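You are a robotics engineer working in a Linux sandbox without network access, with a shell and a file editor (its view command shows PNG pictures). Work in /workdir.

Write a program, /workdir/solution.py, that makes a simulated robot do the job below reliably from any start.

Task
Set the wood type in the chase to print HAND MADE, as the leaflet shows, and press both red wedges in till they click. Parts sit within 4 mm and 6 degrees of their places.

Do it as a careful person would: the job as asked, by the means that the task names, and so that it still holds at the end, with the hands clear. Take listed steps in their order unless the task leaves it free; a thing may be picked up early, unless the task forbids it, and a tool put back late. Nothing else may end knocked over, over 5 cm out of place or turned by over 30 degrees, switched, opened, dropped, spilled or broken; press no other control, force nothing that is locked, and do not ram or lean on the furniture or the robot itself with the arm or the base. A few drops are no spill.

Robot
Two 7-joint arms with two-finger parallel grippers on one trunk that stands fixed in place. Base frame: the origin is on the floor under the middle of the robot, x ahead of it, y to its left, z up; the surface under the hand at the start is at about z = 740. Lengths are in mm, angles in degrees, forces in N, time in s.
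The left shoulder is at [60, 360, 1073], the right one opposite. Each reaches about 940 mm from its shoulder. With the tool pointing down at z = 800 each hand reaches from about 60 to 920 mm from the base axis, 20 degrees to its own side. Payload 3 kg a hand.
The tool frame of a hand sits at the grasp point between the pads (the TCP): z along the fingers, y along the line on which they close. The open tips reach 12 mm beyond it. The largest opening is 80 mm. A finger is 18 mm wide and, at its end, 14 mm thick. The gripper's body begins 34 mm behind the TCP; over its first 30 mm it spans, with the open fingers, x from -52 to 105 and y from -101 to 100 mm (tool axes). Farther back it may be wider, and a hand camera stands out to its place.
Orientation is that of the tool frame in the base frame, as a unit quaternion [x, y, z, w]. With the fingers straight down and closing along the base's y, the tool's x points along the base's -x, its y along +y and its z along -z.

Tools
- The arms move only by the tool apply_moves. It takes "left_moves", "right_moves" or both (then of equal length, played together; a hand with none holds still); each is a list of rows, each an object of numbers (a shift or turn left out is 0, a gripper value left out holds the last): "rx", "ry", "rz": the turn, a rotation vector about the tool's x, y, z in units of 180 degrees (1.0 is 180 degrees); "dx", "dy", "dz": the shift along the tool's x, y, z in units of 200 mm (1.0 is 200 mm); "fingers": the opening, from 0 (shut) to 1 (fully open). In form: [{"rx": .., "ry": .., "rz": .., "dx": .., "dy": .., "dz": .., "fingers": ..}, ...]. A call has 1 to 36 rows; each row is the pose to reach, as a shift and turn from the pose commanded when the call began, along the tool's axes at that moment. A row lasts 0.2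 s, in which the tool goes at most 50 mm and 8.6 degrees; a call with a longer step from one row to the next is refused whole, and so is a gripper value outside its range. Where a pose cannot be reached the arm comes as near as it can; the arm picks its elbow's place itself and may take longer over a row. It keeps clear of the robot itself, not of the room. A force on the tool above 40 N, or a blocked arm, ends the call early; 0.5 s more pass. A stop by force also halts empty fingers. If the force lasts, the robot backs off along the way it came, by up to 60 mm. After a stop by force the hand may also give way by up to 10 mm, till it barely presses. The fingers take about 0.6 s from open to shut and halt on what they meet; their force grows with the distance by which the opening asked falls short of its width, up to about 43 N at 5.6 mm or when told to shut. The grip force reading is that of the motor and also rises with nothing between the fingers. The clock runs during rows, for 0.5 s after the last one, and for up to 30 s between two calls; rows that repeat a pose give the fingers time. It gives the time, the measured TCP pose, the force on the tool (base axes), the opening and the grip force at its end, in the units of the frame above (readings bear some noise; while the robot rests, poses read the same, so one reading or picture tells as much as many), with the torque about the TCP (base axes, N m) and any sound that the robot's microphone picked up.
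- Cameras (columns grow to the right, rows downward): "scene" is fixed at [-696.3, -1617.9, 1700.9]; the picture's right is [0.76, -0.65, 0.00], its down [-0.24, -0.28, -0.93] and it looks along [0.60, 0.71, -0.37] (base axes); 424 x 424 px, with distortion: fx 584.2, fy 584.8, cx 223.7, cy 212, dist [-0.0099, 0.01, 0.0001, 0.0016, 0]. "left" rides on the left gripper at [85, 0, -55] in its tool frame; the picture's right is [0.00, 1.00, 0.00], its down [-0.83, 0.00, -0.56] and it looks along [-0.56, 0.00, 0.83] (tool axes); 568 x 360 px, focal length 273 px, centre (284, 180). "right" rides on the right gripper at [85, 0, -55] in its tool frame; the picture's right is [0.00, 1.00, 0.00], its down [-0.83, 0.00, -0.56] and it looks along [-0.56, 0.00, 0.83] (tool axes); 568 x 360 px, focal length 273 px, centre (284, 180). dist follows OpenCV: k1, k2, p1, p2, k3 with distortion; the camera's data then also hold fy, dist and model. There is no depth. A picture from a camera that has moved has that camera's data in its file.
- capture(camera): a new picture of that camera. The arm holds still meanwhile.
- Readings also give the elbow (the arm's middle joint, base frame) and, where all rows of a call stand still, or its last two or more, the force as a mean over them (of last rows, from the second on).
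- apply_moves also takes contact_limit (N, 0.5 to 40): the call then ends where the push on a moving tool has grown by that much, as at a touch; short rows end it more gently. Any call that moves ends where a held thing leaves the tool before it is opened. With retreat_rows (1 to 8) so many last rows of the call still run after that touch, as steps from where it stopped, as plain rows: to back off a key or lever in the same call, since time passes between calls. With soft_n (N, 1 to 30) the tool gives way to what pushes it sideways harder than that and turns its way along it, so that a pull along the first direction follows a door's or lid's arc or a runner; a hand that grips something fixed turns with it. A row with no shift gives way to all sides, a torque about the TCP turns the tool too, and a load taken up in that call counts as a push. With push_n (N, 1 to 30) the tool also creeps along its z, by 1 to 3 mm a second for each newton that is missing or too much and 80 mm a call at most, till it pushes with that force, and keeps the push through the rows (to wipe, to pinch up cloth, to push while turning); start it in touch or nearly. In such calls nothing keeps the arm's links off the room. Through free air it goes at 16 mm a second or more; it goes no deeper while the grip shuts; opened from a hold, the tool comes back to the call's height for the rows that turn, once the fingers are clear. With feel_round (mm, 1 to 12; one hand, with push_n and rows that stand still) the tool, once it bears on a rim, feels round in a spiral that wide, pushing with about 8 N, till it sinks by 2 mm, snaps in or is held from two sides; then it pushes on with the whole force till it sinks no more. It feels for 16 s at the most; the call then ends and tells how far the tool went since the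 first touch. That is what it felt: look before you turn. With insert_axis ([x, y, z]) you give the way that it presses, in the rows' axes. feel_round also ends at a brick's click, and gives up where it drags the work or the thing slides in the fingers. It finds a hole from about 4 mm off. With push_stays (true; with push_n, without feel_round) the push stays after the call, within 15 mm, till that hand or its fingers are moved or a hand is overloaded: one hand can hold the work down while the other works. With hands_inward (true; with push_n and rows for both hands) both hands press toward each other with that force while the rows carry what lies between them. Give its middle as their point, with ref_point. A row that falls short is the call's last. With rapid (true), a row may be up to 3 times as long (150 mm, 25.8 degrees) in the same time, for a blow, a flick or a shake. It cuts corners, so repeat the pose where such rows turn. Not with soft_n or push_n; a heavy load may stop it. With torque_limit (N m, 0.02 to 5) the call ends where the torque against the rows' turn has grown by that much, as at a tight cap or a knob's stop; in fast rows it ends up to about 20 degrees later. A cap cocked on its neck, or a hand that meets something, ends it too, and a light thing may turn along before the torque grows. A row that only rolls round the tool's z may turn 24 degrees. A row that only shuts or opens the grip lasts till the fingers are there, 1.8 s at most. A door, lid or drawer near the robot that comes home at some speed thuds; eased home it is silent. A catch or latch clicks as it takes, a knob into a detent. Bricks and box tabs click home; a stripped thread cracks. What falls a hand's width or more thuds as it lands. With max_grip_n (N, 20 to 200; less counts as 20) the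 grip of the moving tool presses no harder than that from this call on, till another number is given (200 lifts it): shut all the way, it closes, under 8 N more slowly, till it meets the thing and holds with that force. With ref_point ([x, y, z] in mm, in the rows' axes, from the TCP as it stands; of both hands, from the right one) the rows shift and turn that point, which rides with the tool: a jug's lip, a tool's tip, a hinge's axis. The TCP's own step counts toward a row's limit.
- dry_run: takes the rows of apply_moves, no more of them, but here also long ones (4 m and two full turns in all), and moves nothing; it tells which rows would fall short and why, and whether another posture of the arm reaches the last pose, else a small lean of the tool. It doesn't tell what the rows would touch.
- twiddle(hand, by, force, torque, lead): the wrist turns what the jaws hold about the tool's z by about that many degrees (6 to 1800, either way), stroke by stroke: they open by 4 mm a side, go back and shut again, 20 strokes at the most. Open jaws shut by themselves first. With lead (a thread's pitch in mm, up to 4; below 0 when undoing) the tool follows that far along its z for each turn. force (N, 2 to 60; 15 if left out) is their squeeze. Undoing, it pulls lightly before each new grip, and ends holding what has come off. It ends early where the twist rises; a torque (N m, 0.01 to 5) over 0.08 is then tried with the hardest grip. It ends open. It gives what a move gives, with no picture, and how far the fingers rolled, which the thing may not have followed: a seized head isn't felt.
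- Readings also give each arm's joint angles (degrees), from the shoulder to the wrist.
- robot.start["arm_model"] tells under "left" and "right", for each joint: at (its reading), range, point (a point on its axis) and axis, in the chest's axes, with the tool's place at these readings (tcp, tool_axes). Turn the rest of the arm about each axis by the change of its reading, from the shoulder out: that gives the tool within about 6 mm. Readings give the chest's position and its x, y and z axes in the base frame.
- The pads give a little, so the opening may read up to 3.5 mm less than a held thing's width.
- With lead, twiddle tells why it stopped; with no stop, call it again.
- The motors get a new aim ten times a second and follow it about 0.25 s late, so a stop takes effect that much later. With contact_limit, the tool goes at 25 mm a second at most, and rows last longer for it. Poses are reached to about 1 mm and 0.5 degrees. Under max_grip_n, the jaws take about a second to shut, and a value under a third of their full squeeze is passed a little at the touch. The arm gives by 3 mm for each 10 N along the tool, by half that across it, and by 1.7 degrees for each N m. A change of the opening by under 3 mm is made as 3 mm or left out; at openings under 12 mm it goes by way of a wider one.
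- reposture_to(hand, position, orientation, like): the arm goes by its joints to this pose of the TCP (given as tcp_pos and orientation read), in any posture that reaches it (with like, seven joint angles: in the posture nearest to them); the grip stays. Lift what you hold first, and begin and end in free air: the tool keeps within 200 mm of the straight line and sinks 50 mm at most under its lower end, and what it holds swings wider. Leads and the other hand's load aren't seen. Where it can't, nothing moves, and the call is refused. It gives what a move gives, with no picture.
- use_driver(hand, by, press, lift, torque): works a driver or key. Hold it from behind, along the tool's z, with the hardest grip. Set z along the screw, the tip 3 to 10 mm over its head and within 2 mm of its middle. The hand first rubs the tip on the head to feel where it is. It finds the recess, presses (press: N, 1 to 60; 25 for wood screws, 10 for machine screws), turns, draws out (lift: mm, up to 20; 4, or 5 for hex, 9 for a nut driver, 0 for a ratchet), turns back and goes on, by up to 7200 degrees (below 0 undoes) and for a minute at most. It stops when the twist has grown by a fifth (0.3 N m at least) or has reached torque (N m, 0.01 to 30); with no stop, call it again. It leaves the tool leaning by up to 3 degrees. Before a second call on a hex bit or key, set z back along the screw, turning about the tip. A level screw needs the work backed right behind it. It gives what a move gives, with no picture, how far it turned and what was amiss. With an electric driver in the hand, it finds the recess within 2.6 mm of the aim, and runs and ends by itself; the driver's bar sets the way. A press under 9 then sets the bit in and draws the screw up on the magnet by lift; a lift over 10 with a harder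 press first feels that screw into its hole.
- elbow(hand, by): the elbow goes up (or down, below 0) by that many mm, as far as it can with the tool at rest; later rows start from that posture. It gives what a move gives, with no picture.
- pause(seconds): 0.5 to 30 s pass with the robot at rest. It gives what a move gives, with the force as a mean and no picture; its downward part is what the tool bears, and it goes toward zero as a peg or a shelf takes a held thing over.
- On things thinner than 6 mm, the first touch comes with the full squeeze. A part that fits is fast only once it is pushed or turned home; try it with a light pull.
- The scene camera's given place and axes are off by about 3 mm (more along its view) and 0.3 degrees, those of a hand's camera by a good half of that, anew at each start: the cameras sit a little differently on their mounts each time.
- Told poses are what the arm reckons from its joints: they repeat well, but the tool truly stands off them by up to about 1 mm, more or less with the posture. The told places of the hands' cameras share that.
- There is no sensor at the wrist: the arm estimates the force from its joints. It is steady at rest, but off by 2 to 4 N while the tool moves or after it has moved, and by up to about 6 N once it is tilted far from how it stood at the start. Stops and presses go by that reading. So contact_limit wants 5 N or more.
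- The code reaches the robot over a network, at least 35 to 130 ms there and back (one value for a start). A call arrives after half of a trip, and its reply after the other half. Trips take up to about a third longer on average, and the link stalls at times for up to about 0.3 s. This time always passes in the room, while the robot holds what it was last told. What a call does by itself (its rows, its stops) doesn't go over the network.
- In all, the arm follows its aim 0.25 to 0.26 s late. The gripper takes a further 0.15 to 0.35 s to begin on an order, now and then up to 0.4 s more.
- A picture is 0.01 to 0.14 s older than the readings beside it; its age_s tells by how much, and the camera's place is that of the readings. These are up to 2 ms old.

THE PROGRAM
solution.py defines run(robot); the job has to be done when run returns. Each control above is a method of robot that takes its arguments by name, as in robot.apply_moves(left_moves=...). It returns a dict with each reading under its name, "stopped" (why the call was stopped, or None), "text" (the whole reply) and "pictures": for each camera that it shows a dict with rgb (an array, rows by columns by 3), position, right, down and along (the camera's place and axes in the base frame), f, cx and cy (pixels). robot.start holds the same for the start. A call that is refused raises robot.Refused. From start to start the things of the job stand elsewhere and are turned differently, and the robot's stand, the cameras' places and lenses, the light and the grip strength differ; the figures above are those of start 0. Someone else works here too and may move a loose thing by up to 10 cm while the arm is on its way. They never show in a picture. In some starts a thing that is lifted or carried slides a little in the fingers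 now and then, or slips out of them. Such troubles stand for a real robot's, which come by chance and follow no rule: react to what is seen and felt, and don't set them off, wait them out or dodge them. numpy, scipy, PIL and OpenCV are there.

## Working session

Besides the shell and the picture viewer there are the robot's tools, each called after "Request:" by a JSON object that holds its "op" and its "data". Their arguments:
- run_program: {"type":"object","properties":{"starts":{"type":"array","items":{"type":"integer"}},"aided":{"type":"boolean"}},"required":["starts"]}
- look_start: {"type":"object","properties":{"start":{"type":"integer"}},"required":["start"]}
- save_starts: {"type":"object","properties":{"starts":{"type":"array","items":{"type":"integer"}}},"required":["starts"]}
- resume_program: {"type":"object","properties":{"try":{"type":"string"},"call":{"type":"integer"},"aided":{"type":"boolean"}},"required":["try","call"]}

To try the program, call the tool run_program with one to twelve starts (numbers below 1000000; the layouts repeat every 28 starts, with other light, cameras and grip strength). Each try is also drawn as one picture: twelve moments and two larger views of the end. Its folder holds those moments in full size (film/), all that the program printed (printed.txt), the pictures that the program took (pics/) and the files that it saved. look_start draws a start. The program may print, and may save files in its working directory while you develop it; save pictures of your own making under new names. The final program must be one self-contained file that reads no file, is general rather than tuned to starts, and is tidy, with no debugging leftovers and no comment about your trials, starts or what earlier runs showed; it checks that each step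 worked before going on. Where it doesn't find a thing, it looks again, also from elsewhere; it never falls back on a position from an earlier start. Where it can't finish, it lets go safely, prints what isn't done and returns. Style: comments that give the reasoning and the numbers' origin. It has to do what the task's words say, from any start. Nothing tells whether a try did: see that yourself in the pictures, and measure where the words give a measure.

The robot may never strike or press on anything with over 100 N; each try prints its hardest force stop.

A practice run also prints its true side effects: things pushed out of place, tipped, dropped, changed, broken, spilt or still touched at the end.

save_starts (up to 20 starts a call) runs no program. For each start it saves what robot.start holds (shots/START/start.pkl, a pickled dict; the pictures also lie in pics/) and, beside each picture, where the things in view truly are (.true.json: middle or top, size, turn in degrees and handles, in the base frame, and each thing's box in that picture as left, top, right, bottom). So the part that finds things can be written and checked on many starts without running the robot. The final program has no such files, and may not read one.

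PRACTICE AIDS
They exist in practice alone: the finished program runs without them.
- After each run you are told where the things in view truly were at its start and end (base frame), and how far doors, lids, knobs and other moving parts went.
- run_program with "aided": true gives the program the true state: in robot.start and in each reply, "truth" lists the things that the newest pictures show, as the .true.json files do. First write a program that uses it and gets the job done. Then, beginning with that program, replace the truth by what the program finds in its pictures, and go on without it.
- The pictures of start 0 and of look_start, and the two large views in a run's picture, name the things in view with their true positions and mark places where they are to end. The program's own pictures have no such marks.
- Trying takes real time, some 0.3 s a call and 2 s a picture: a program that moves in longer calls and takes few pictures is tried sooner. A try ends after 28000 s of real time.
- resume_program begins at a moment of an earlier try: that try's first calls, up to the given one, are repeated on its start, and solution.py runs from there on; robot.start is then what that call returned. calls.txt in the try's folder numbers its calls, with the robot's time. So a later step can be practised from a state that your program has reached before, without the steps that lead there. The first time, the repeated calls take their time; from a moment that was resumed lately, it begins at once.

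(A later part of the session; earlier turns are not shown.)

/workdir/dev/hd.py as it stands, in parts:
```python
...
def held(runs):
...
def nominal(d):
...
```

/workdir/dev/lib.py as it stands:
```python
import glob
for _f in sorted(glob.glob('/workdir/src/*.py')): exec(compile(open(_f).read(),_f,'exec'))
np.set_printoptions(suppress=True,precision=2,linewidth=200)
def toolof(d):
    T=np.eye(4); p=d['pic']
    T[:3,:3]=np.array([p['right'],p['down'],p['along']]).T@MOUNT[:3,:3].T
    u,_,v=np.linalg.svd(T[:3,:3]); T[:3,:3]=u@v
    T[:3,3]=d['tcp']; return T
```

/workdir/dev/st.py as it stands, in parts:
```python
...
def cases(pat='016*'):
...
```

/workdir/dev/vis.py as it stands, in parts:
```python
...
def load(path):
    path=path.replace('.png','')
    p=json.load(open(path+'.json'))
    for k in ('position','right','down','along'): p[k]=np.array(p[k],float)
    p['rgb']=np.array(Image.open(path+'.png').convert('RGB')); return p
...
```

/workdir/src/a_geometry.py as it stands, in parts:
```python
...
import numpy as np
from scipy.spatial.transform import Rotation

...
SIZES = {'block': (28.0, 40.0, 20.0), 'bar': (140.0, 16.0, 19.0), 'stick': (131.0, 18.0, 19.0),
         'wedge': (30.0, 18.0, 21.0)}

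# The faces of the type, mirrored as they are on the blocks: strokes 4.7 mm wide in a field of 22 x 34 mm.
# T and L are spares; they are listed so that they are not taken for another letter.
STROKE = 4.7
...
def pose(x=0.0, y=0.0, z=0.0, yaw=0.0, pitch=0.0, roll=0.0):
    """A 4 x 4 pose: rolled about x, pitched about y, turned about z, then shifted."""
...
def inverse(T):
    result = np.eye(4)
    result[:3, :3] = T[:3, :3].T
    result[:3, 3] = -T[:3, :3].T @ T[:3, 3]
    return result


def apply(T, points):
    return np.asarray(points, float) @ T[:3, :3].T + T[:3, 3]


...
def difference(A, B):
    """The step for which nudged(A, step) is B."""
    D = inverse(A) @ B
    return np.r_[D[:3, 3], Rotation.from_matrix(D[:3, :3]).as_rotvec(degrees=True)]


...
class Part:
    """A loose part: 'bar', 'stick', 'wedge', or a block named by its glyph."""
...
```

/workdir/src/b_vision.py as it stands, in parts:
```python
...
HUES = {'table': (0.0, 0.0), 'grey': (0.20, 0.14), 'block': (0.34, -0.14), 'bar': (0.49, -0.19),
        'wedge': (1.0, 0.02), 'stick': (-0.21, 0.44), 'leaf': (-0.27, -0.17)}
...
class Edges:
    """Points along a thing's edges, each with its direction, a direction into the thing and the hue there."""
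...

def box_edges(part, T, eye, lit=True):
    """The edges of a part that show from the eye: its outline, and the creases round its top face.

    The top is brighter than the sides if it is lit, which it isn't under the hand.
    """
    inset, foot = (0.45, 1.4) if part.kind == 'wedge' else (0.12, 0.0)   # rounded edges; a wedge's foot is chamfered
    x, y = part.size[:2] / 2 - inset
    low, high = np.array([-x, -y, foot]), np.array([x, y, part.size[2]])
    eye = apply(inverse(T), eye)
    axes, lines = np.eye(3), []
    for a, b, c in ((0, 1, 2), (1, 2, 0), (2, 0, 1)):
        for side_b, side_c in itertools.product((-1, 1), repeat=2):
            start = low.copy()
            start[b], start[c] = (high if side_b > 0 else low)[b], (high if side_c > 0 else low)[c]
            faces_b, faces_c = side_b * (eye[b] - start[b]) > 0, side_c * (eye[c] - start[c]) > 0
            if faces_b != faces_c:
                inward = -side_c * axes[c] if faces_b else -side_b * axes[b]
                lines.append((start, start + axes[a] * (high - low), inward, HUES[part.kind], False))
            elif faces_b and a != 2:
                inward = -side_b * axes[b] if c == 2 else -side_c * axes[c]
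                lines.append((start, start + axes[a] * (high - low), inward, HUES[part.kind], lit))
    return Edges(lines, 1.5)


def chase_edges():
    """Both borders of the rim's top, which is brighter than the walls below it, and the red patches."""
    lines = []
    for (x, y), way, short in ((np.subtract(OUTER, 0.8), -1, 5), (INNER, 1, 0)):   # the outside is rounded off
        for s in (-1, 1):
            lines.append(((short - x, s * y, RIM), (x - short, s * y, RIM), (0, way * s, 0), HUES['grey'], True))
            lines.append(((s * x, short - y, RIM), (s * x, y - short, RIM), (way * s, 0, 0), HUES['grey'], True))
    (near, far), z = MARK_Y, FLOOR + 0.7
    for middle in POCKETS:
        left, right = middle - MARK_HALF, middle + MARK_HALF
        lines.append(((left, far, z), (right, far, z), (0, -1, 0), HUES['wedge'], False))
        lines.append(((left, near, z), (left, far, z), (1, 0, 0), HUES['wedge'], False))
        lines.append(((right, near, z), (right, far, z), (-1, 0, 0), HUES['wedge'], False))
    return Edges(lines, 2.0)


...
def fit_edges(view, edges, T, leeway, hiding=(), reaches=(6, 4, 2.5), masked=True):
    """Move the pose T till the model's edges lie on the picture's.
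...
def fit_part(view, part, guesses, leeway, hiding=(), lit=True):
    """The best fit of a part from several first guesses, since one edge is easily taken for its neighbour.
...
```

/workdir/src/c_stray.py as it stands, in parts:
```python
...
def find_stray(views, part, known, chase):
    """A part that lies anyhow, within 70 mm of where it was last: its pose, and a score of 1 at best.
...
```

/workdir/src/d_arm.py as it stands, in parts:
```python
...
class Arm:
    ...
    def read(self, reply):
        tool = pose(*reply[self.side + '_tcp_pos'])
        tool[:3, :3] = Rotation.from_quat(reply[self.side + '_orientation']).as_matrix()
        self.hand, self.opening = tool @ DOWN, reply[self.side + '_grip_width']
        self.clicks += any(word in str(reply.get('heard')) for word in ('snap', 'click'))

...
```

```bash
cd /workdir/dev && cat > x9.py <<'EOF'
from st import *
C=cases()
for n,(tag,name,T,views,known,chase,t) in enumerate(C):
    if name not in ('bar','wedge'): continue
    fn='/tmp/F%d.pkl'%n; p=Part(name,T)
    if not os.path.exists(fn): pickle.dump(find_stray(views,p,[Part(*k) for k in known],chase),open(fn,'wb'))
    Tf=max(pickle.load(open(fn,'rb')),key=lambda f:f[0])[2]
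    h=p.size[2]/2; out=[]
    for roll in (0,90,180,270):
        A=Tf@pose(z=h)@pose(roll=roll)@pose(z=-h)
        out.append('%3.0f:'%np.degrees(np.arccos(A[2,2]))+'/'.join('%.2f'%np.mean([fit_edges(v,box_edges(p,A,v.eye,False),A,L,reaches=(4,2.5))[1] for v in views]) for L in ((1,1,1,1,1,1),(1.5,1.5,1.5,3,3,3))))
    print(n,name,t[3]['tilt'],'  '.join(out))
EOF
timeout 570 python3 x9.py
```

```text
0 bar 19  20:0.85/0.92   99:0.65/0.66  160:0.92/0.97   81:0.65/0.66
1 wedge 180   0:0.87/0.84   90:0.50/0.50  180:0.90/0.91   90:0.51/0.51
2 wedge 90  86:0.86/0.91  176:0.83/0.85   94:0.80/0.90    4:0.84/0.84
3 wedge 32  32:0.86/0.91  113:0.67/0.71  148:0.80/0.86   67:0.64/0.76
4 bar 3 179:0.93/0.93   91:0.51/0.55    1:0.93/0.93   89:0.51/0.53
6 wedge 0   5:0.73/0.87   89:0.61/0.68  175:0.76/0.81   91:0.53/0.58
10 bar 0  88:0.43/0.52  178:0.94/0.99   92:0.44/0.52    2:0.94/0.99
11 wedge 26  25:0.74/0.76   85:0.48/0.47  155:0.71/0.81   95:0.50/0.55
12 wedge 90  90:0.72/0.76    0:0.67/0.69   90:0.78/0.81  180:0.67/0.66
14 wedge 0   7:0.75/0.79   95:0.47/0.54  173:0.75/0.79   85:0.43/0.54
17 wedge 0   8:0.59/0.66   98:0.53/0.54  172:0.58/0.64   82:0.48/0.54
18 bar 0  89:0.52/0.65  179:0.98/0.98   91:0.52/0.66    1:0.98/0.98
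20 wedge 4  10:0.80/0.83   99:0.47/0.52  170:0.77/0.81   81:0.44/0.50
22 wedge 90  91:0.69/0.69   90:0.42/0.55   89:0.67/0.71   90:0.40/0.47
```

```bash
cd /workdir && python3 - <<'EOF'
s=open('src/b_vision.py').read()
old=s[s.index("def box_edges("):s.index("def chase_edges(")]
new='''def solid_edges(kind):
    """The edges of a part, each as its two ends and the normals of the faces that meet there."""
    x, y, height = SIZES[kind]
    levels = [(0, WEDGE_TAPER[:2]), (WEDGE_TAPER[2], (0, 0))] if kind == 'wedge' else [(0, (0, 0))]
    hull = ConvexHull([(a * (x / 2 - dx - ROUNDED), b * (y / 2 - dy - ROUNDED), z)
                       for z, (dx, dy) in levels + [(height, (0, 0))] for a in (-1, 1) for b in (-1, 1)])
    normals = hull.equations[:, :3]
    return [(*hull.points[np.delete(hull.simplices[i], corner)], normals[i], normals[j])
            for (i, corner), j in np.ndenumerate(hull.neighbors) if i < j and normals[i] @ normals[j] < 0.999]


SOLIDS = {kind: solid_edges(kind) for kind in SIZES}


def part_edges(part, T, eye, lit=True):
    """The edges of a part that show from the eye: its outline, and the creases round its upper face.

    That face is brighter than the sides if it is lit, which it isn't under the hand.
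    """
    eye, up, lines = apply(inverse(T), eye), T[2, :3], []
    for start, end, *normals in SOLIDS[part.kind]:
        lower, upper = sorted(normals, key=lambda normal: (normal @ (eye - start) > 0, normal @ up))
        crease = lower @ (eye - start) > 0
        if upper @ (eye - start) > 0 and (not crease or upper @ up > 0.7 > lower @ up):
            inward = upper * (lower @ upper) - lower
            lines.append((start, end, inward / np.linalg.norm(inward), HUES[part.kind], crease and lit))
    return Edges(lines, 1.5)


'''
s=s.replace(old,new).replace('box_edges(','part_edges(')
open('src/b_vision.py','w').write(s)
s=open('src/a_geometry.py').read()
s=s.replace("from scipy.spatial.transform","from scipy.spatial import ConvexHull\nfrom scipy.spatial.transform")
s=s.replace("""         'wedge': (30.0, 18.0, 21.0)}
""","""         'wedge': (30.0, 18.0, 21.0)}
WEDGE_TAPER = (1.0, 1.7, 7.0)               # a wedge's foot is drawn in by this much along x and y, up to this height
ROUNDED = 0.15                              # the edges are broken, so the outline lies this far in
""")
open('src/a_geometry.py','w').write(s)
EOF
cd dev; sed -i 's/box_edges/part_edges/g' *.py; cat > x10.py <<'EOF'
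from st import *
from hd import held,nominal
import lib,rv,hd,st
C=cases(); W=[]
for n,(tag,name,T,views,known,chase,t) in enumerate(C):
    if name=='wedge' and n!=22 and n!=17:
        Tf=max(pickle.load(open('/tmp/F%d.pkl'%n,'rb')),key=lambda f:f[0])[2]
        W.append((n,t[3]['tilt'],views,[Tf@pose(z=10.5)@pose(roll=r)@pose(z=-10.5) for r in (0,90,180,270)]))
D=[nominal(d) for d in held([os.path.basename(f) for f in sorted(glob.glob('/workdir/runs/01[45]*'))]) if d[2][0]=='wedge']
print(len(D))
p=Part('wedge',None)
def setp(tp,rd):
    lib.WEDGE_TAPER=tp; lib.ROUNDED=rd; lib.SOLIDS['wedge']=lib.solid_edges('wedge')
for tp,rd in [((1,1.7,7),.15),((1,1.7,7),.4),((1,1.7,10),.15),((1,1.7,4),.15),((1.5,1.5,7),.15),((0.5,1.7,7),.15),((1,1,7),.15),((1,2.3,7),.15),((1.2,1.2,12),.15),((2,2,7),.15)]:
    setp(tp,rd); out=[]
    for n,tilt,views,A in W:
        s=[np.mean([fit_edges(v,part_edges(p,a,v.eye,False),a,(1.5,1.5,1.5,3,3,3),reaches=(4,2.5))[1] for v in views]) for a in A]
        o=np.argsort(s)[::-1]; out.append((s[o[0]],s[o[0]]-s[o[1]],abs(np.degrees(np.arccos(A[o[0]][2,2]))-tilt)<20))
    E=[]
    for v,q,T0,Tt,k in D:
        T,s=fit_part(v,q,[T0@pose(0,a,z) for z in (0,-3,-6) for a in (0,-3,3)],(.3,1.3,1.3,1.8,.3,.3),lit=False); e=difference(Tt,T); E.append((e[1],e[2],s))
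    print(tp,rd,'%.3f'%np.mean([o[0] for o in out]),' '.join('%+.2f'%(o[1]*(1 if o[2] else -1)) for o in out),'| held',np.mean(np.abs(E),0),np.mean(E,0)[1],flush=True)
EOF
timeout 570 python3 x10.py
```

```text
16
(1, 1.7, 7) 0.15 0.867 +0.00 +0.16 +0.12 +0.15 +0.28 +0.15 +0.22 +0.13 | held [1.04 0.49 0.88] -0.3636218390048782
(1, 1.7, 7) 0.4 0.833 -0.04 +0.18 +0.13 +0.22 +0.21 +0.10 +0.16 +0.17 | held [0.83 0.4  0.85] -0.14437840032490357
(1, 1.7, 10) 0.15 0.847 +0.05 +0.18 +0.09 +0.12 +0.29 +0.12 +0.15 +0.14 | held [1.05 0.5  0.83] -0.3694110654753118
(1, 1.7, 4) 0.15 0.887 -0.01 +0.15 +0.15 +0.12 +0.26 +0.15 +0.22 +0.16 | held [0.95 0.46 0.97] -0.3299687912301579
(1.5, 1.5, 7) 0.15 0.848 +0.04 +0.15 +0.07 +0.16 +0.27 +0.12 +0.23 +0.10 | held [1.71 0.89 0.86] -0.8309042916154326
(0.5, 1.7, 7) 0.15 0.878 +0.07 +0.15 +0.14 +0.14 +0.25 +0.13 +0.18 +0.09 | held [0.9  0.42 0.93] -0.27778569947222564
(1, 1, 7) 0.15 0.828 +0.03 -0.02 +0.12 +0.13 +0.18 +0.03 +0.11 +0.11 | held [2.92 1.61 0.84] -1.1866524428877128
(1, 2.3, 7) 0.15 0.859 -0.02 +0.16 +0.21 +0.19 +0.24 +0.16 +0.23 +0.16 | held [0.85 0.62 0.92] 0.27314470345421427
(1.2, 1.2, 12) 0.15 0.819 -0.02 +0.08 +0.12 +0.13 +0.27 +0.03 +0.18 +0.15 | held [2.82 1.58 0.8 ] -1.1195579550839199
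(2, 2, 7) 0.15 0.819 -0.07 +0.11 +0.07 +0.20 +0.29 +0.09 +0.19 +0.12 | held [0.96 0.52 0.84] -0.37602876273537333
```

```bash
cd /workdir && ls && wc -l src/*.py dev/*.py && cat dev/mk.sh && cat src/a_geometry.py
```

```text
dev
old
pics
runs
shots
solution.py
src
start0
   161 src/a_geometry.py
   257 src/b_vision.py
   165 src/c_finders.py
    88 src/c_stray.py
   157 src/d_arm.py
   115 src/e_bench.py
   100 src/f_slots.py
   376 src/g_job.py
    19 dev/ba.py
    41 dev/ba2.py
    35 dev/base.py
    24 dev/bt.py
    31 dev/col.py
    16 dev/data.py
    33 dev/fing.py
    30 dev/ft.py
    23 dev/g.py
    36 dev/gl.py
    30 dev/hd.py
    13 dev/lay.py
    14 dev/lays.py
    24 dev/lf.py
     8 dev/lib.py
    11 dev/lv.py
    12 dev/mont.py
    10 dev/off.py
    25 dev/plan.py
    10 dev/reach.py
    39 dev/rec.py
    31 dev/rv.py
    27 dev/st.py
    18 dev/t1.py
    39 dev/t2.py
    25 dev/vis.py
    20 dev/why.py
    11 dev/x1.py
    22 dev/x10.py
    29 dev/x2.py
    12 dev/x3.py
    11 dev/x4.py
    10 dev/x5.py
     5 dev/x6.py
     6 dev/x7.py
    18 dev/x8.py
    12 dev/x9.py
  2199 total
#!/bin/bash
# mk.sh [tail files]: builds solution.py
cd /workdir; python3 - "$@" <<'PY'
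import glob,sys
s='\n\n'.join(open(f).read() for f in sorted(glob.glob('src/*.py')))
for f in sys.argv[1:]: s+='\n'+open(f).read()
open('solution.py','w').write(s); compile(s,'solution.py','exec')
PY
"""Set wood type in a chase to print HAND MADE, and lock it with two wedges.

The hand cameras find every part by its colour and shape.  The parts go in as the leaflet numbers them:
side stick, first line, spacing bar, second line, spacing bar, wedges.  Lengths are in mm, angles in degrees.
"""
import itertools

import cv2
import numpy as np
from scipy.spatial import ConvexHull
from scipy.spatial.transform import Rotation

# ---------------------------------------------------------------------------------------------------------------
# The things.  Each has its origin in the middle of its underside, z up.  The chase lies as in the leaflet's view
# from above: x to the right, y away from the wedge pockets.  Sizes are measured in the hand cameras' pictures,
# heights by touch.
# ---------------------------------------------------------------------------------------------------------------
TABLE = 740.0
FLOOR, RIM = 5.0, 15.0                      # the chase's floor and rim, over the table
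OUTER, INNER = (95.0, 81.0), (80.0, 66.0)   # half sizes of the chase's rim
POCKETS = (-49.0, 31.0)                     # middles of the wedge pockets along x
POCKET_HALF, LUG_WIDTH, LUG_END = 15.6, 5.0, -54.0   # a lug stands on either side of a pocket, as high as the rim
MARK_HALF, MARK_Y = 13.7, (-65.0, -49.0)    # the red patch on a pocket's floor
LEAFLET_HALF, LEAFLET_LEAN = 211.0, 27.0    # the leaflet's half width; it leans back by a little more than this
RELIEF = 3.0                                # a letter stands this far out of its block
SIZES = {'block': (28.0, 40.0, 20.0), 'bar': (140.0, 16.0, 19.0), 'stick': (131.0, 18.0, 19.0),
         'wedge': (30.0, 18.0, 21.0)}
WEDGE_TAPER = (1.0, 1.7, 7.0)               # a wedge's foot is drawn in by this much along x and y, up to this height
ROUNDED = 0.15                              # the edges are broken, so the outline lies this far in

# The faces of the type, mirrored as they are on the blocks: strokes 4.7 mm wide in a field of 22 x 34 mm.
# T and L are spares; they are listed so that they are not taken for another letter.
STROKE = 4.7
STROKES = {
    'H': [[(-8.7, -20), (-8.7, 20)], [(8.7, -20), (8.7, 20)], [(-8, 0), (8, 0)]],
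    'A': [[(-9.7, -20), (-0.2, 20)], [(9.7, -20), (0.2, 20)], [(-6, -6), (6, -6)]],
    'N': [[(-8.7, -20), (-8.7, 20)], [(8.7, -20), (8.7, 20)], [(-8.7, -17), (8.7, 17)]],
    'D': [[(8.7, 14.7), (0, 14.7), (-5, 13), (-8, 9), (-8.7, 4), (-8.7, -4), (-8, -9), (-5, -13), (0, -14.7),
           (8.7, -14.7)], [(8.7, -20), (8.7, 20)]],
    'M': [[(-9.2, -20), (-9.2, 20)], [(9.2, -20), (9.2, 20)], [(-8.7, 17), (0, -7.5), (8.7, 17)]],
    'E': [[(8.2, -20), (8.2, 20)], [(-8.2, 14.7), (8, 14.7)], [(-5.5, 0), (8, 0)], [(-8.2, -14.7), (8, -14.7)]],
    'T': [[(0, -20), (0, 15)], [(-9, 14.7), (9, 14.7)]],
    'L': [[(7, -20), (7, 20)], [(-7, -14.7), (7, -14.7)]],
}
LEAF_HALF = [(0, 17), (4.5, 12), (8.3, 6), (9.5, 1), (8.3, -4), (5, -8), (1.4, -10), (1.4, -17)]
GLYPHS = list(STROKES) + ['leaf']
SAME_BOTH_WAYS = ('H', 'N', 'bar', 'stick', 'wedge')   # a half turn leaves these as they are


def pose(x=0.0, y=0.0, z=0.0, yaw=0.0, pitch=0.0, roll=0.0):
    """A 4 x 4 pose: rolled about x, pitched about y, turned about z, then shifted."""
    T = np.eye(4)
    if yaw or pitch or roll:
        T[:3, :3] = Rotation.from_euler('ZYX', [yaw, pitch, roll], degrees=True).as_matrix()
    T[:3, 3] = x, y, z
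    return T


def inverse(T):
    result = np.eye(4)
    result[:3, :3] = T[:3, :3].T
    result[:3, 3] = -T[:3, :3].T @ T[:3, 3]
    return result


def apply(T, points):
    return np.asarray(points, float) @ T[:3, :3].T + T[:3, 3]


def nudged(T, step):
    """T, shifted by step[:3] and turned by the rotation vector step[3:], both in its own axes."""
    D = pose(*step[:3])
    D[:3, :3] = Rotation.from_rotvec(step[3:], degrees=True).as_matrix()
    return T @ D


def difference(A, B):
    """The step for which nudged(A, step) is B."""
    D = inverse(A) @ B
    return np.r_[D[:3, 3], Rotation.from_matrix(D[:3, :3]).as_rotvec(degrees=True)]


def heading(T):
    """The turn of a pose about the vertical, read from its y axis, which a pitch leaves level."""
    return float(np.degrees(np.arctan2(-T[0, 1], T[1, 1])))


def wrap(angle, period=360.0):
    return (angle + period / 2) % period - period / 2


def distance(A, B):
    """How far two poses lie apart on the table."""
    return float(np.linalg.norm(A[:2, 3] - B[:2, 3]))


def grid(low, high, cell):
    """Places (x, y) from low to high; rows run along y, columns along x."""
    return np.dstack(np.meshgrid(*(np.arange(a, b + cell / 2, cell) for a, b in zip(low, high))))


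def lifted(places, z):
    return np.concatenate([places, np.full_like(places[..., :1], z, float)], axis=-1)


class Box:
    """A cuboid from low to high in the frame T."""

    def __init__(self, T, low, high):
        self.T, self.low, self.high = T, np.array(low, float), np.array(high, float)

    def corners(self):
        return apply(self.T, list(itertools.product(*zip(self.low, self.high))))

    def gap(self, points):
        """The distance of each point from the box, below 0 inside it."""
        local = apply(inverse(self.T), points)
        out = np.maximum(self.low - local, local - self.high)
        return np.linalg.norm(np.maximum(out, 0), axis=-1) + np.minimum(out.max(-1), 0)

    def hides(self, eye, points):
        """For each point, whether the box stands between it and the eye."""
        back = inverse(self.T)
        start = apply(back, eye)
        rays = apply(back, points) - start + 1e-9
        a, b = (self.low - start) / rays, (self.high - start) / rays
        enter, leave = np.minimum(a, b).max(1), np.maximum(a, b).min(1)
        return (enter < leave) & (enter < 1 - 0.5 / np.linalg.norm(rays, axis=1)) & (leave > 0)


class Part:
    """A loose part: 'bar', 'stick', 'wedge', or a block named by its glyph."""

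    def __init__(self, name, T, score=0.0):
        self.name, self.T, self.score = name, T, score
        self.kind = 'block' if name in GLYPHS else name
        self.size = np.array(SIZES[self.kind])

    def box(self, T=None, relief=True):
        x, y, z = self.size
        top = z + (RELIEF if relief and self.kind == 'block' else 0)
        return Box(self.T if T is None else T, (-x / 2, -y / 2, 0), (x / 2, y / 2, top))

    def relief(self, T):
        """The room that a block's letter may take up; from aslant it hides the block's far edge."""
        z = self.size[2]
        return [Box(T, (-12, -17, z), (12, 17, z + RELIEF + 1))] if self.kind == 'block' else []


def chase_boxes(T):
    """The chase as cuboids: floor, four rims, four lugs."""
    (X, Y), (x, y) = OUTER, INNER
    boxes = [Box(T, (-X, -Y, 0), (X, Y, FLOOR)),
             Box(T, (-X, y, 0), (X, Y, RIM)), Box(T, (-X, -Y, 0), (X, -y, RIM)),
             Box(T, (x, -Y, 0), (X, Y, RIM)), Box(T, (-X, -Y, 0), (-x, Y, RIM))]
    for middle in POCKETS:
        for left in (middle - POCKET_HALF - LUG_WIDTH, middle + POCKET_HALF):
            boxes.append(Box(T, (left, -y, 0), (left + LUG_WIDTH, LUG_END, RIM)))
    return boxes
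```

```bash
cd /workdir && cat src/b_vision.py
```

```text
# ---------------------------------------------------------------------------------------------------------------
# Pictures
# ---------------------------------------------------------------------------------------------------------------
# Hues are (log R/G, log B/G) less the table's own, which takes out brightness and the camera's colour cast.
HUES = {'table': (0.0, 0.0), 'grey': (0.20, 0.14), 'block': (0.34, -0.14), 'bar': (0.49, -0.19),
        'wedge': (1.0, 0.02), 'stick': (-0.21, 0.44), 'leaf': (-0.27, -0.17)}
GLARING = {'wedge': (0.62, 0.07), 'stick': (-0.03, 0.32)}   # glare draws a hue halfway to grey
LABEL = {name: number for number, name in enumerate(HUES)}
UNSEEN = 255

# The hand camera as drawn: at (85, 0, -55) in the tool frame, leaning 34.2 degrees toward the fingers.
MOUNT = pose(85, 0, -55, pitch=-34.21) @ pose(yaw=90)
PAD_HALF, TIP, FINGER_THICK = 9.0, 12.0, 14.0
# Two seams between a black pad and its white finger, in the tool frame, y counted from the pad's face.
SEAMS = (((8.75, 8.92, 9.75), (8.75, 9.33, -5.57)), ((8.54, 8.2, -5.6), (-8.59, 8.12, -5.6)))


def finger_outline(opening, side):
    """Corners, in the tool frame, of the two convex pieces of a finger: its tip and its shank."""
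    tip = itertools.product((-PAD_HALF, PAD_HALF), (0, FINGER_THICK), (-6, TIP))
    shank = [(x, y, z) for x in (-10.5, 10.5) for y, z in ((7, -6), (15, -6), (8, -40), (27, -30), (27, -42))]
    return [np.array([(x, side * (opening / 2 + y), z) for x, y, z in piece]) for piece in (tip, shank)]


def log_hue(rgb):
    level = np.log(cv2.GaussianBlur(rgb, (0, 0), 0.8) + 6)   # the 6 keeps the grain of dark pixels down
    return np.dstack([level[..., 0] - level[..., 1], level[..., 2] - level[..., 1]])


def table_hue(pictures):
    """The table fills most of a picture from above, and is the only large green thing."""
    hues = np.vstack([log_hue(p['rgb'].astype(np.float32))[:240:3, ::3].reshape(-1, 2) for p in pictures])
    return np.median(hues[hues.sum(1) < np.percentile(hues.sum(1), 25) + 0.12], axis=0)


class View:
    """One picture of a hand camera, with the tool's pose and a colour label for each pixel."""

    def __init__(self, picture, tool, mount, opening, cast):
        self.rgb = picture['rgb'].astype(np.float32)
        self.f, self.centre = picture['f'], np.array([picture['cx'], picture['cy']]) - 0.5
        self.tool, self.camera = tool, tool @ mount
        self.eye, self.to_camera = self.camera[:3, 3], inverse(self.camera)
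        self.hue = log_hue(self.rgb) - cast.astype(np.float32)
        names, hues = zip(*HUES.items(), *GLARING.items())
        nearest = np.argmin([((self.hue - np.float32(hue)) ** 2).sum(2) for hue in hues], axis=0)
        self.label = np.uint8([LABEL[name] for name in names])[nearest]
        fingers = np.zeros(self.label.shape, np.uint8)
        for side in (-1, 1):
            for piece in finger_outline(opening, side):
                fingers |= self.silhouette(apply(tool, piece))
        self.label[cv2.dilate(fingers, np.ones((5, 5), np.uint8)) > 0] = UNSEEN
        # Edges are sought in brightness and in two colour differences; the latter count double, since shade
        # does not change them.
        r, g, b = np.moveaxis(self.rgb * np.exp(-np.float32([cast[0], 0, cast[1]])), 2, 0)
        self.channels = np.dstack([(r + g + b) / 3, 2 * (r - g), 2 * (b - g)])
        self.wood = r - 0.7 * b   # high on bare wood; low on a letter, even where it glares, and on the leaf

    def project(self, points):
        local = apply(self.to_camera, points)
        return self.centre + self.f * local[..., :2] / np.maximum(local[..., 2:], 1.0)

    def on_plane(self, pixels, z):
        """Where the rays through these pixels meet the level plane at z."""
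        pixels = np.asarray(pixels, float)
        rays = np.concatenate([(pixels - self.centre) / self.f, np.ones_like(pixels[..., :1])], -1)
        rays = rays @ self.camera[:3, :3].T
        return self.eye + rays * (z - self.eye[2]) / np.minimum(rays[..., 2:], -0.05)

    def sample(self, image, pixels):
        pixels = pixels.astype(np.float32)
        if image.dtype == np.uint8:
            return cv2.remap(image, pixels[..., 0], pixels[..., 1], cv2.INTER_NEAREST, borderValue=UNSEEN)
        return cv2.remap(image, pixels[..., 0], pixels[..., 1], cv2.INTER_LINEAR, borderMode=cv2.BORDER_REPLICATE)

    def labels_at(self, points):
        return self.sample(self.label, self.project(points)[None])[0]

    def steepness(self, point):
        """The angle at which the camera looks down on a point."""
        return float(np.degrees(np.arcsin((self.eye[2] - point[2]) / np.linalg.norm(self.eye - point))))

    def plan(self, places, z):
        """The labels at a grid of places (x, y) on the level plane at z."""
        return self.sample(self.label, self.project(lifted(places, z)))

    def ground(self, cell, reach):
        """A grid of places over the table in the picture, no farther from the camera than reach."""
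        height, width = self.label.shape
        corners = self.on_plane([(0, 0), (width, 0), (0, height), (width, height)], TABLE)[:, :2]
        corners = np.clip(corners, self.eye[:2] - reach, self.eye[:2] + reach)
        return grid(corners.min(0), corners.max(0), cell)

    def silhouette(self, corners):
        mask = np.zeros(self.label.shape, np.uint8)
        pixels = np.clip(self.project(corners), -4000, 4000)
        cv2.fillConvexPoly(mask, cv2.convexHull(np.round(pixels * 16).astype(np.int32)), 1, shift=4)
        return mask


class Edges:
    """Points along a thing's edges, each with its direction, a direction into the thing and the hue there."""

    def __init__(self, lines, spacing):
        rows = []
        for start, end, inward, hue, brighter in lines:
            start, end = np.array(start, float), np.array(end, float)
            length = np.linalg.norm(end - start)
            for along in np.linspace(1.5, length - 1.5, max(2, int(length / spacing))):
                rows.append((start + (end - start) * along / length, (end - start) / length, inward, hue, brighter))
        self.points, self.along, self.inward, self.hue, self.brighter = (np.array(c, float) for c in zip(*rows))


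def solid_edges(kind):
    """The edges of a part, each as its two ends and the normals of the faces that meet there."""
    x, y, height = SIZES[kind]
    levels = [(0, WEDGE_TAPER[:2]), (WEDGE_TAPER[2], (0, 0))] if kind == 'wedge' else [(0, (0, 0))]
    hull = ConvexHull([(a * (x / 2 - dx - ROUNDED), b * (y / 2 - dy - ROUNDED), z)
                       for z, (dx, dy) in levels + [(height, (0, 0))] for a in (-1, 1) for b in (-1, 1)])
    normals = hull.equations[:, :3]
    return [(*hull.points[np.delete(hull.simplices[i], corner)], normals[i], normals[j])
            for (i, corner), j in np.ndenumerate(hull.neighbors) if i < j and normals[i] @ normals[j] < 0.999]


SOLIDS = {kind: solid_edges(kind) for kind in SIZES}


def part_edges(part, T, eye, lit=True):
    """The edges of a part that show from the eye: its outline, and the creases round its upper face.

    That face is brighter than the sides if it is lit, which it isn't under the hand.
    """
    eye, up, lines = apply(inverse(T), eye), T[2, :3], []
    for start, end, *normals in SOLIDS[part.kind]:
        lower, upper = sorted(normals, key=lambda normal: (normal @ (eye - start) > 0, normal @ up))
        crease = lower @ (eye - start) > 0
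        if upper @ (eye - start) > 0 and (not crease or upper @ up > 0.7 > lower @ up):
            inward = upper * (lower @ upper) - lower
            lines.append((start, end, inward / np.linalg.norm(inward), HUES[part.kind], crease and lit))
    return Edges(lines, 1.5)


def chase_edges():
    """Both borders of the rim's top, which is brighter than the walls below it, and the red patches."""
    lines = []
    for (x, y), way, short in ((np.subtract(OUTER, 0.8), -1, 5), (INNER, 1, 0)):   # the outside is rounded off
        for s in (-1, 1):
            lines.append(((short - x, s * y, RIM), (x - short, s * y, RIM), (0, way * s, 0), HUES['grey'], True))
            lines.append(((s * x, short - y, RIM), (s * x, y - short, RIM), (way * s, 0, 0), HUES['grey'], True))
    (near, far), z = MARK_Y, FLOOR + 0.7
    for middle in POCKETS:
        left, right = middle - MARK_HALF, middle + MARK_HALF
        lines.append(((left, far, z), (right, far, z), (0, -1, 0), HUES['wedge'], False))
        lines.append(((left, near, z), (left, far, z), (1, 0, 0), HUES['wedge'], False))
        lines.append(((right, near, z), (right, far, z), (-1, 0, 0), HUES['wedge'], False))
    return Edges(lines, 2.0)


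CHASE_EDGES = chase_edges()


def seek_edges(view, pixels, normals, edges, keep, reach):
    """For each model point, the offset along its normal to the picture's best edge, and that edge's contrast."""
    offsets = np.arange(-reach - 2.5, reach + 2.6, 0.5)
    lines = pixels[:, None] + normals[:, None] * offsets[None, :, None]
    sideways = normals[:, None, ::-1] * (1, -1)
    profile = sum(view.sample(view.channels, lines + s * sideways) for s in (-1, 0, 1))
    profile /= profile[..., :1].mean(1, keepdims=True) + 15
    step = (profile[:, 3:-1] - profile[:, 1:-3] + 0.5 * (profile[:, 4:] - profile[:, :-4])) / 1.5
    light = np.where(edges.brighter[keep, None] > 0, np.maximum(step[..., 0], 0), step[..., 0])
    contrast = np.sqrt(light ** 2 + step[..., 1] ** 2 + step[..., 2] ** 2)
    offsets = offsets[2:-2]
    wrong_hue = np.linalg.norm(view.sample(view.hue, lines[:, 2:-2] + 2 * normals[:, None])
                               - edges.hue[keep, None], axis=2)
    wrong_hue /= 0.12 + 0.3 * np.linalg.norm(np.nan_to_num(edges.hue[keep, None]), axis=2)
    merit = np.sqrt(contrast) / (1 + np.nan_to_num(wrong_hue) ** 4) / (1 + (offsets / reach) ** 2)
    peak = (contrast[:, 1:-1] >= contrast[:, :-2]) & (contrast[:, 1:-1] > contrast[:, 2:])
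    rows, best = np.arange(len(pixels)), np.argmax(merit[:, 1:-1] * peak, axis=1) + 1
    before, top, after = (contrast[rows, best + k] for k in (-1, 0, 1))
    fine = 0.25 * (before - after) / np.minimum(before - 2 * top + after, -1e-6)
    good = peak[rows, best - 1] & ~(wrong_hue[rows, best] > 1.3)
    bleed = 0.28 * step[rows, best, 0] / (top + 1e-9)   # blur carries the brighter side this far over the edge
    return offsets[best] + np.clip(fine, -0.25, 0.25) + bleed, top * good


def fit_edges(view, edges, T, leeway, hiding=(), reaches=(6, 4, 2.5), masked=True):
    """Move the pose T till the model's edges lie on the picture's.

    leeway says how far each of the six freedoms (in T's own axes) may be off; 0 holds it.  Returns the pose, the
    share of the unhidden points that found their edge, and the uncertainty that is left in each freedom.
    """
    leeway, total = np.array(leeway, float), np.zeros(6)
    spread, support = leeway, 0.0
    for reach in reaches:
        now = nudged(T, total)
        points = apply(now, edges.points)
        pixels = view.project(points)
        along = view.project(points + edges.along @ now[:3, :3].T) - pixels
        normals = along[:, ::-1] * (1, -1) / (np.linalg.norm(along, axis=1, keepdims=True) + 1e-9)
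        inward = view.project(points + edges.inward @ now[:3, :3].T) - pixels
        normals *= np.where((normals * inward).sum(1, keepdims=True) < 0, -1, 1)
        keep = (pixels > 3).all(1) & (pixels < np.array(view.label.shape[::-1]) - 4).all(1)
        if masked:
            keep &= view.labels_at(points) != UNSEEN
        for box in hiding:
            keep &= ~box.hides(view.eye, points)
        if keep.sum() < 8:
            return T, 0.0, leeway
        pixels, normals = pixels[keep], normals[keep]
        offset, contrast = seek_edges(view, pixels, normals, edges, keep, reach)
        slopes = np.array([((view.project(apply(nudged(now, 0.01 * unit), edges.points[keep])) - pixels)
                            * normals).sum(1) / 0.01 for unit in np.eye(6)]).T * leeway
        trust = np.clip((contrast - 0.04) / 0.2, 0, 1)
        drift, step = total / np.maximum(leeway, 1e-9), np.zeros(6)
        for scale in np.geomspace(reach / 2, max(0.5, reach / 6), 6):
            # Neighbours on one edge share their error, so each point counts as if it were 2 px uncertain.
            weight = trust / (1 + ((offset - slopes @ step) / scale) ** 2) ** 2 / 2.0 ** 2
            normal = slopes.T @ (slopes * weight[:, None]) + np.eye(6)
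            step = np.linalg.solve(normal, slopes.T @ (weight * offset) - drift)
        total += step * leeway
        support = float(np.mean((np.abs(offset - slopes @ step) < 1.0) & (contrast > 0.06)))
        spread = np.sqrt(np.diag(np.linalg.inv(normal))) * leeway
    return nudged(T, total), support, spread


def fit_part(view, part, guesses, leeway, hiding=(), lit=True):
    """The best fit of a part from several first guesses, since one edge is easily taken for its neighbour.

    Returns the pose and the share of the edges that were found.  In a near tie the earlier guess wins.
    """
    fits = [fit_edges(view, part_edges(part, T, view.eye, lit), T, leeway, [*hiding, *part.relief(T)]) for T in guesses]
    best = max(support for _, support, _ in fits)
    return next((T, support) for T, support, _ in fits if support > best - 0.02)


def true_mount(picture, opening, cast):
    """Where the camera really sits, from the seams between the black pads and the white fingers.

    The seams lie where the work is done, so a small turn of the camera, which this cannot see, does no harm.
    """
    lines, no_hue = [], (np.nan, np.nan)
    for s in (-1, 1):
        for start, end in SEAMS:
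            start, end = ((x, s * (opening / 2 + y), z) for x, y, z in (start, end))
            lines.append((start, end, (0, s, 0), no_hue, True))
    edges = Edges(lines, 0.5)
    view = View(picture, np.eye(4), MOUNT, opening, cast)
    light = np.log(cv2.GaussianBlur(view.channels[..., 0], (0, 0), 1.5) + 10)
    shifts = np.array(list(itertools.product(np.arange(-5, 5.1), np.arange(-5, 5.1), np.arange(-8, 8.1))))
    shifts = shifts @ MOUNT[:3, :3].T
    white, black = (view.sample(light, view.project(edges.points + shifts[:, None] + way * edges.inward))
                    for way in (1, -1))
    rough = shifts[np.argmax(np.minimum(white - black, 0.7).sum(1))]
    T, support, _ = fit_edges(view, edges, pose(*rough), (3, 3, 3, 0, 0, 0), reaches=(4, 2, 2), masked=False)
    return -T[:3, 3], support
```

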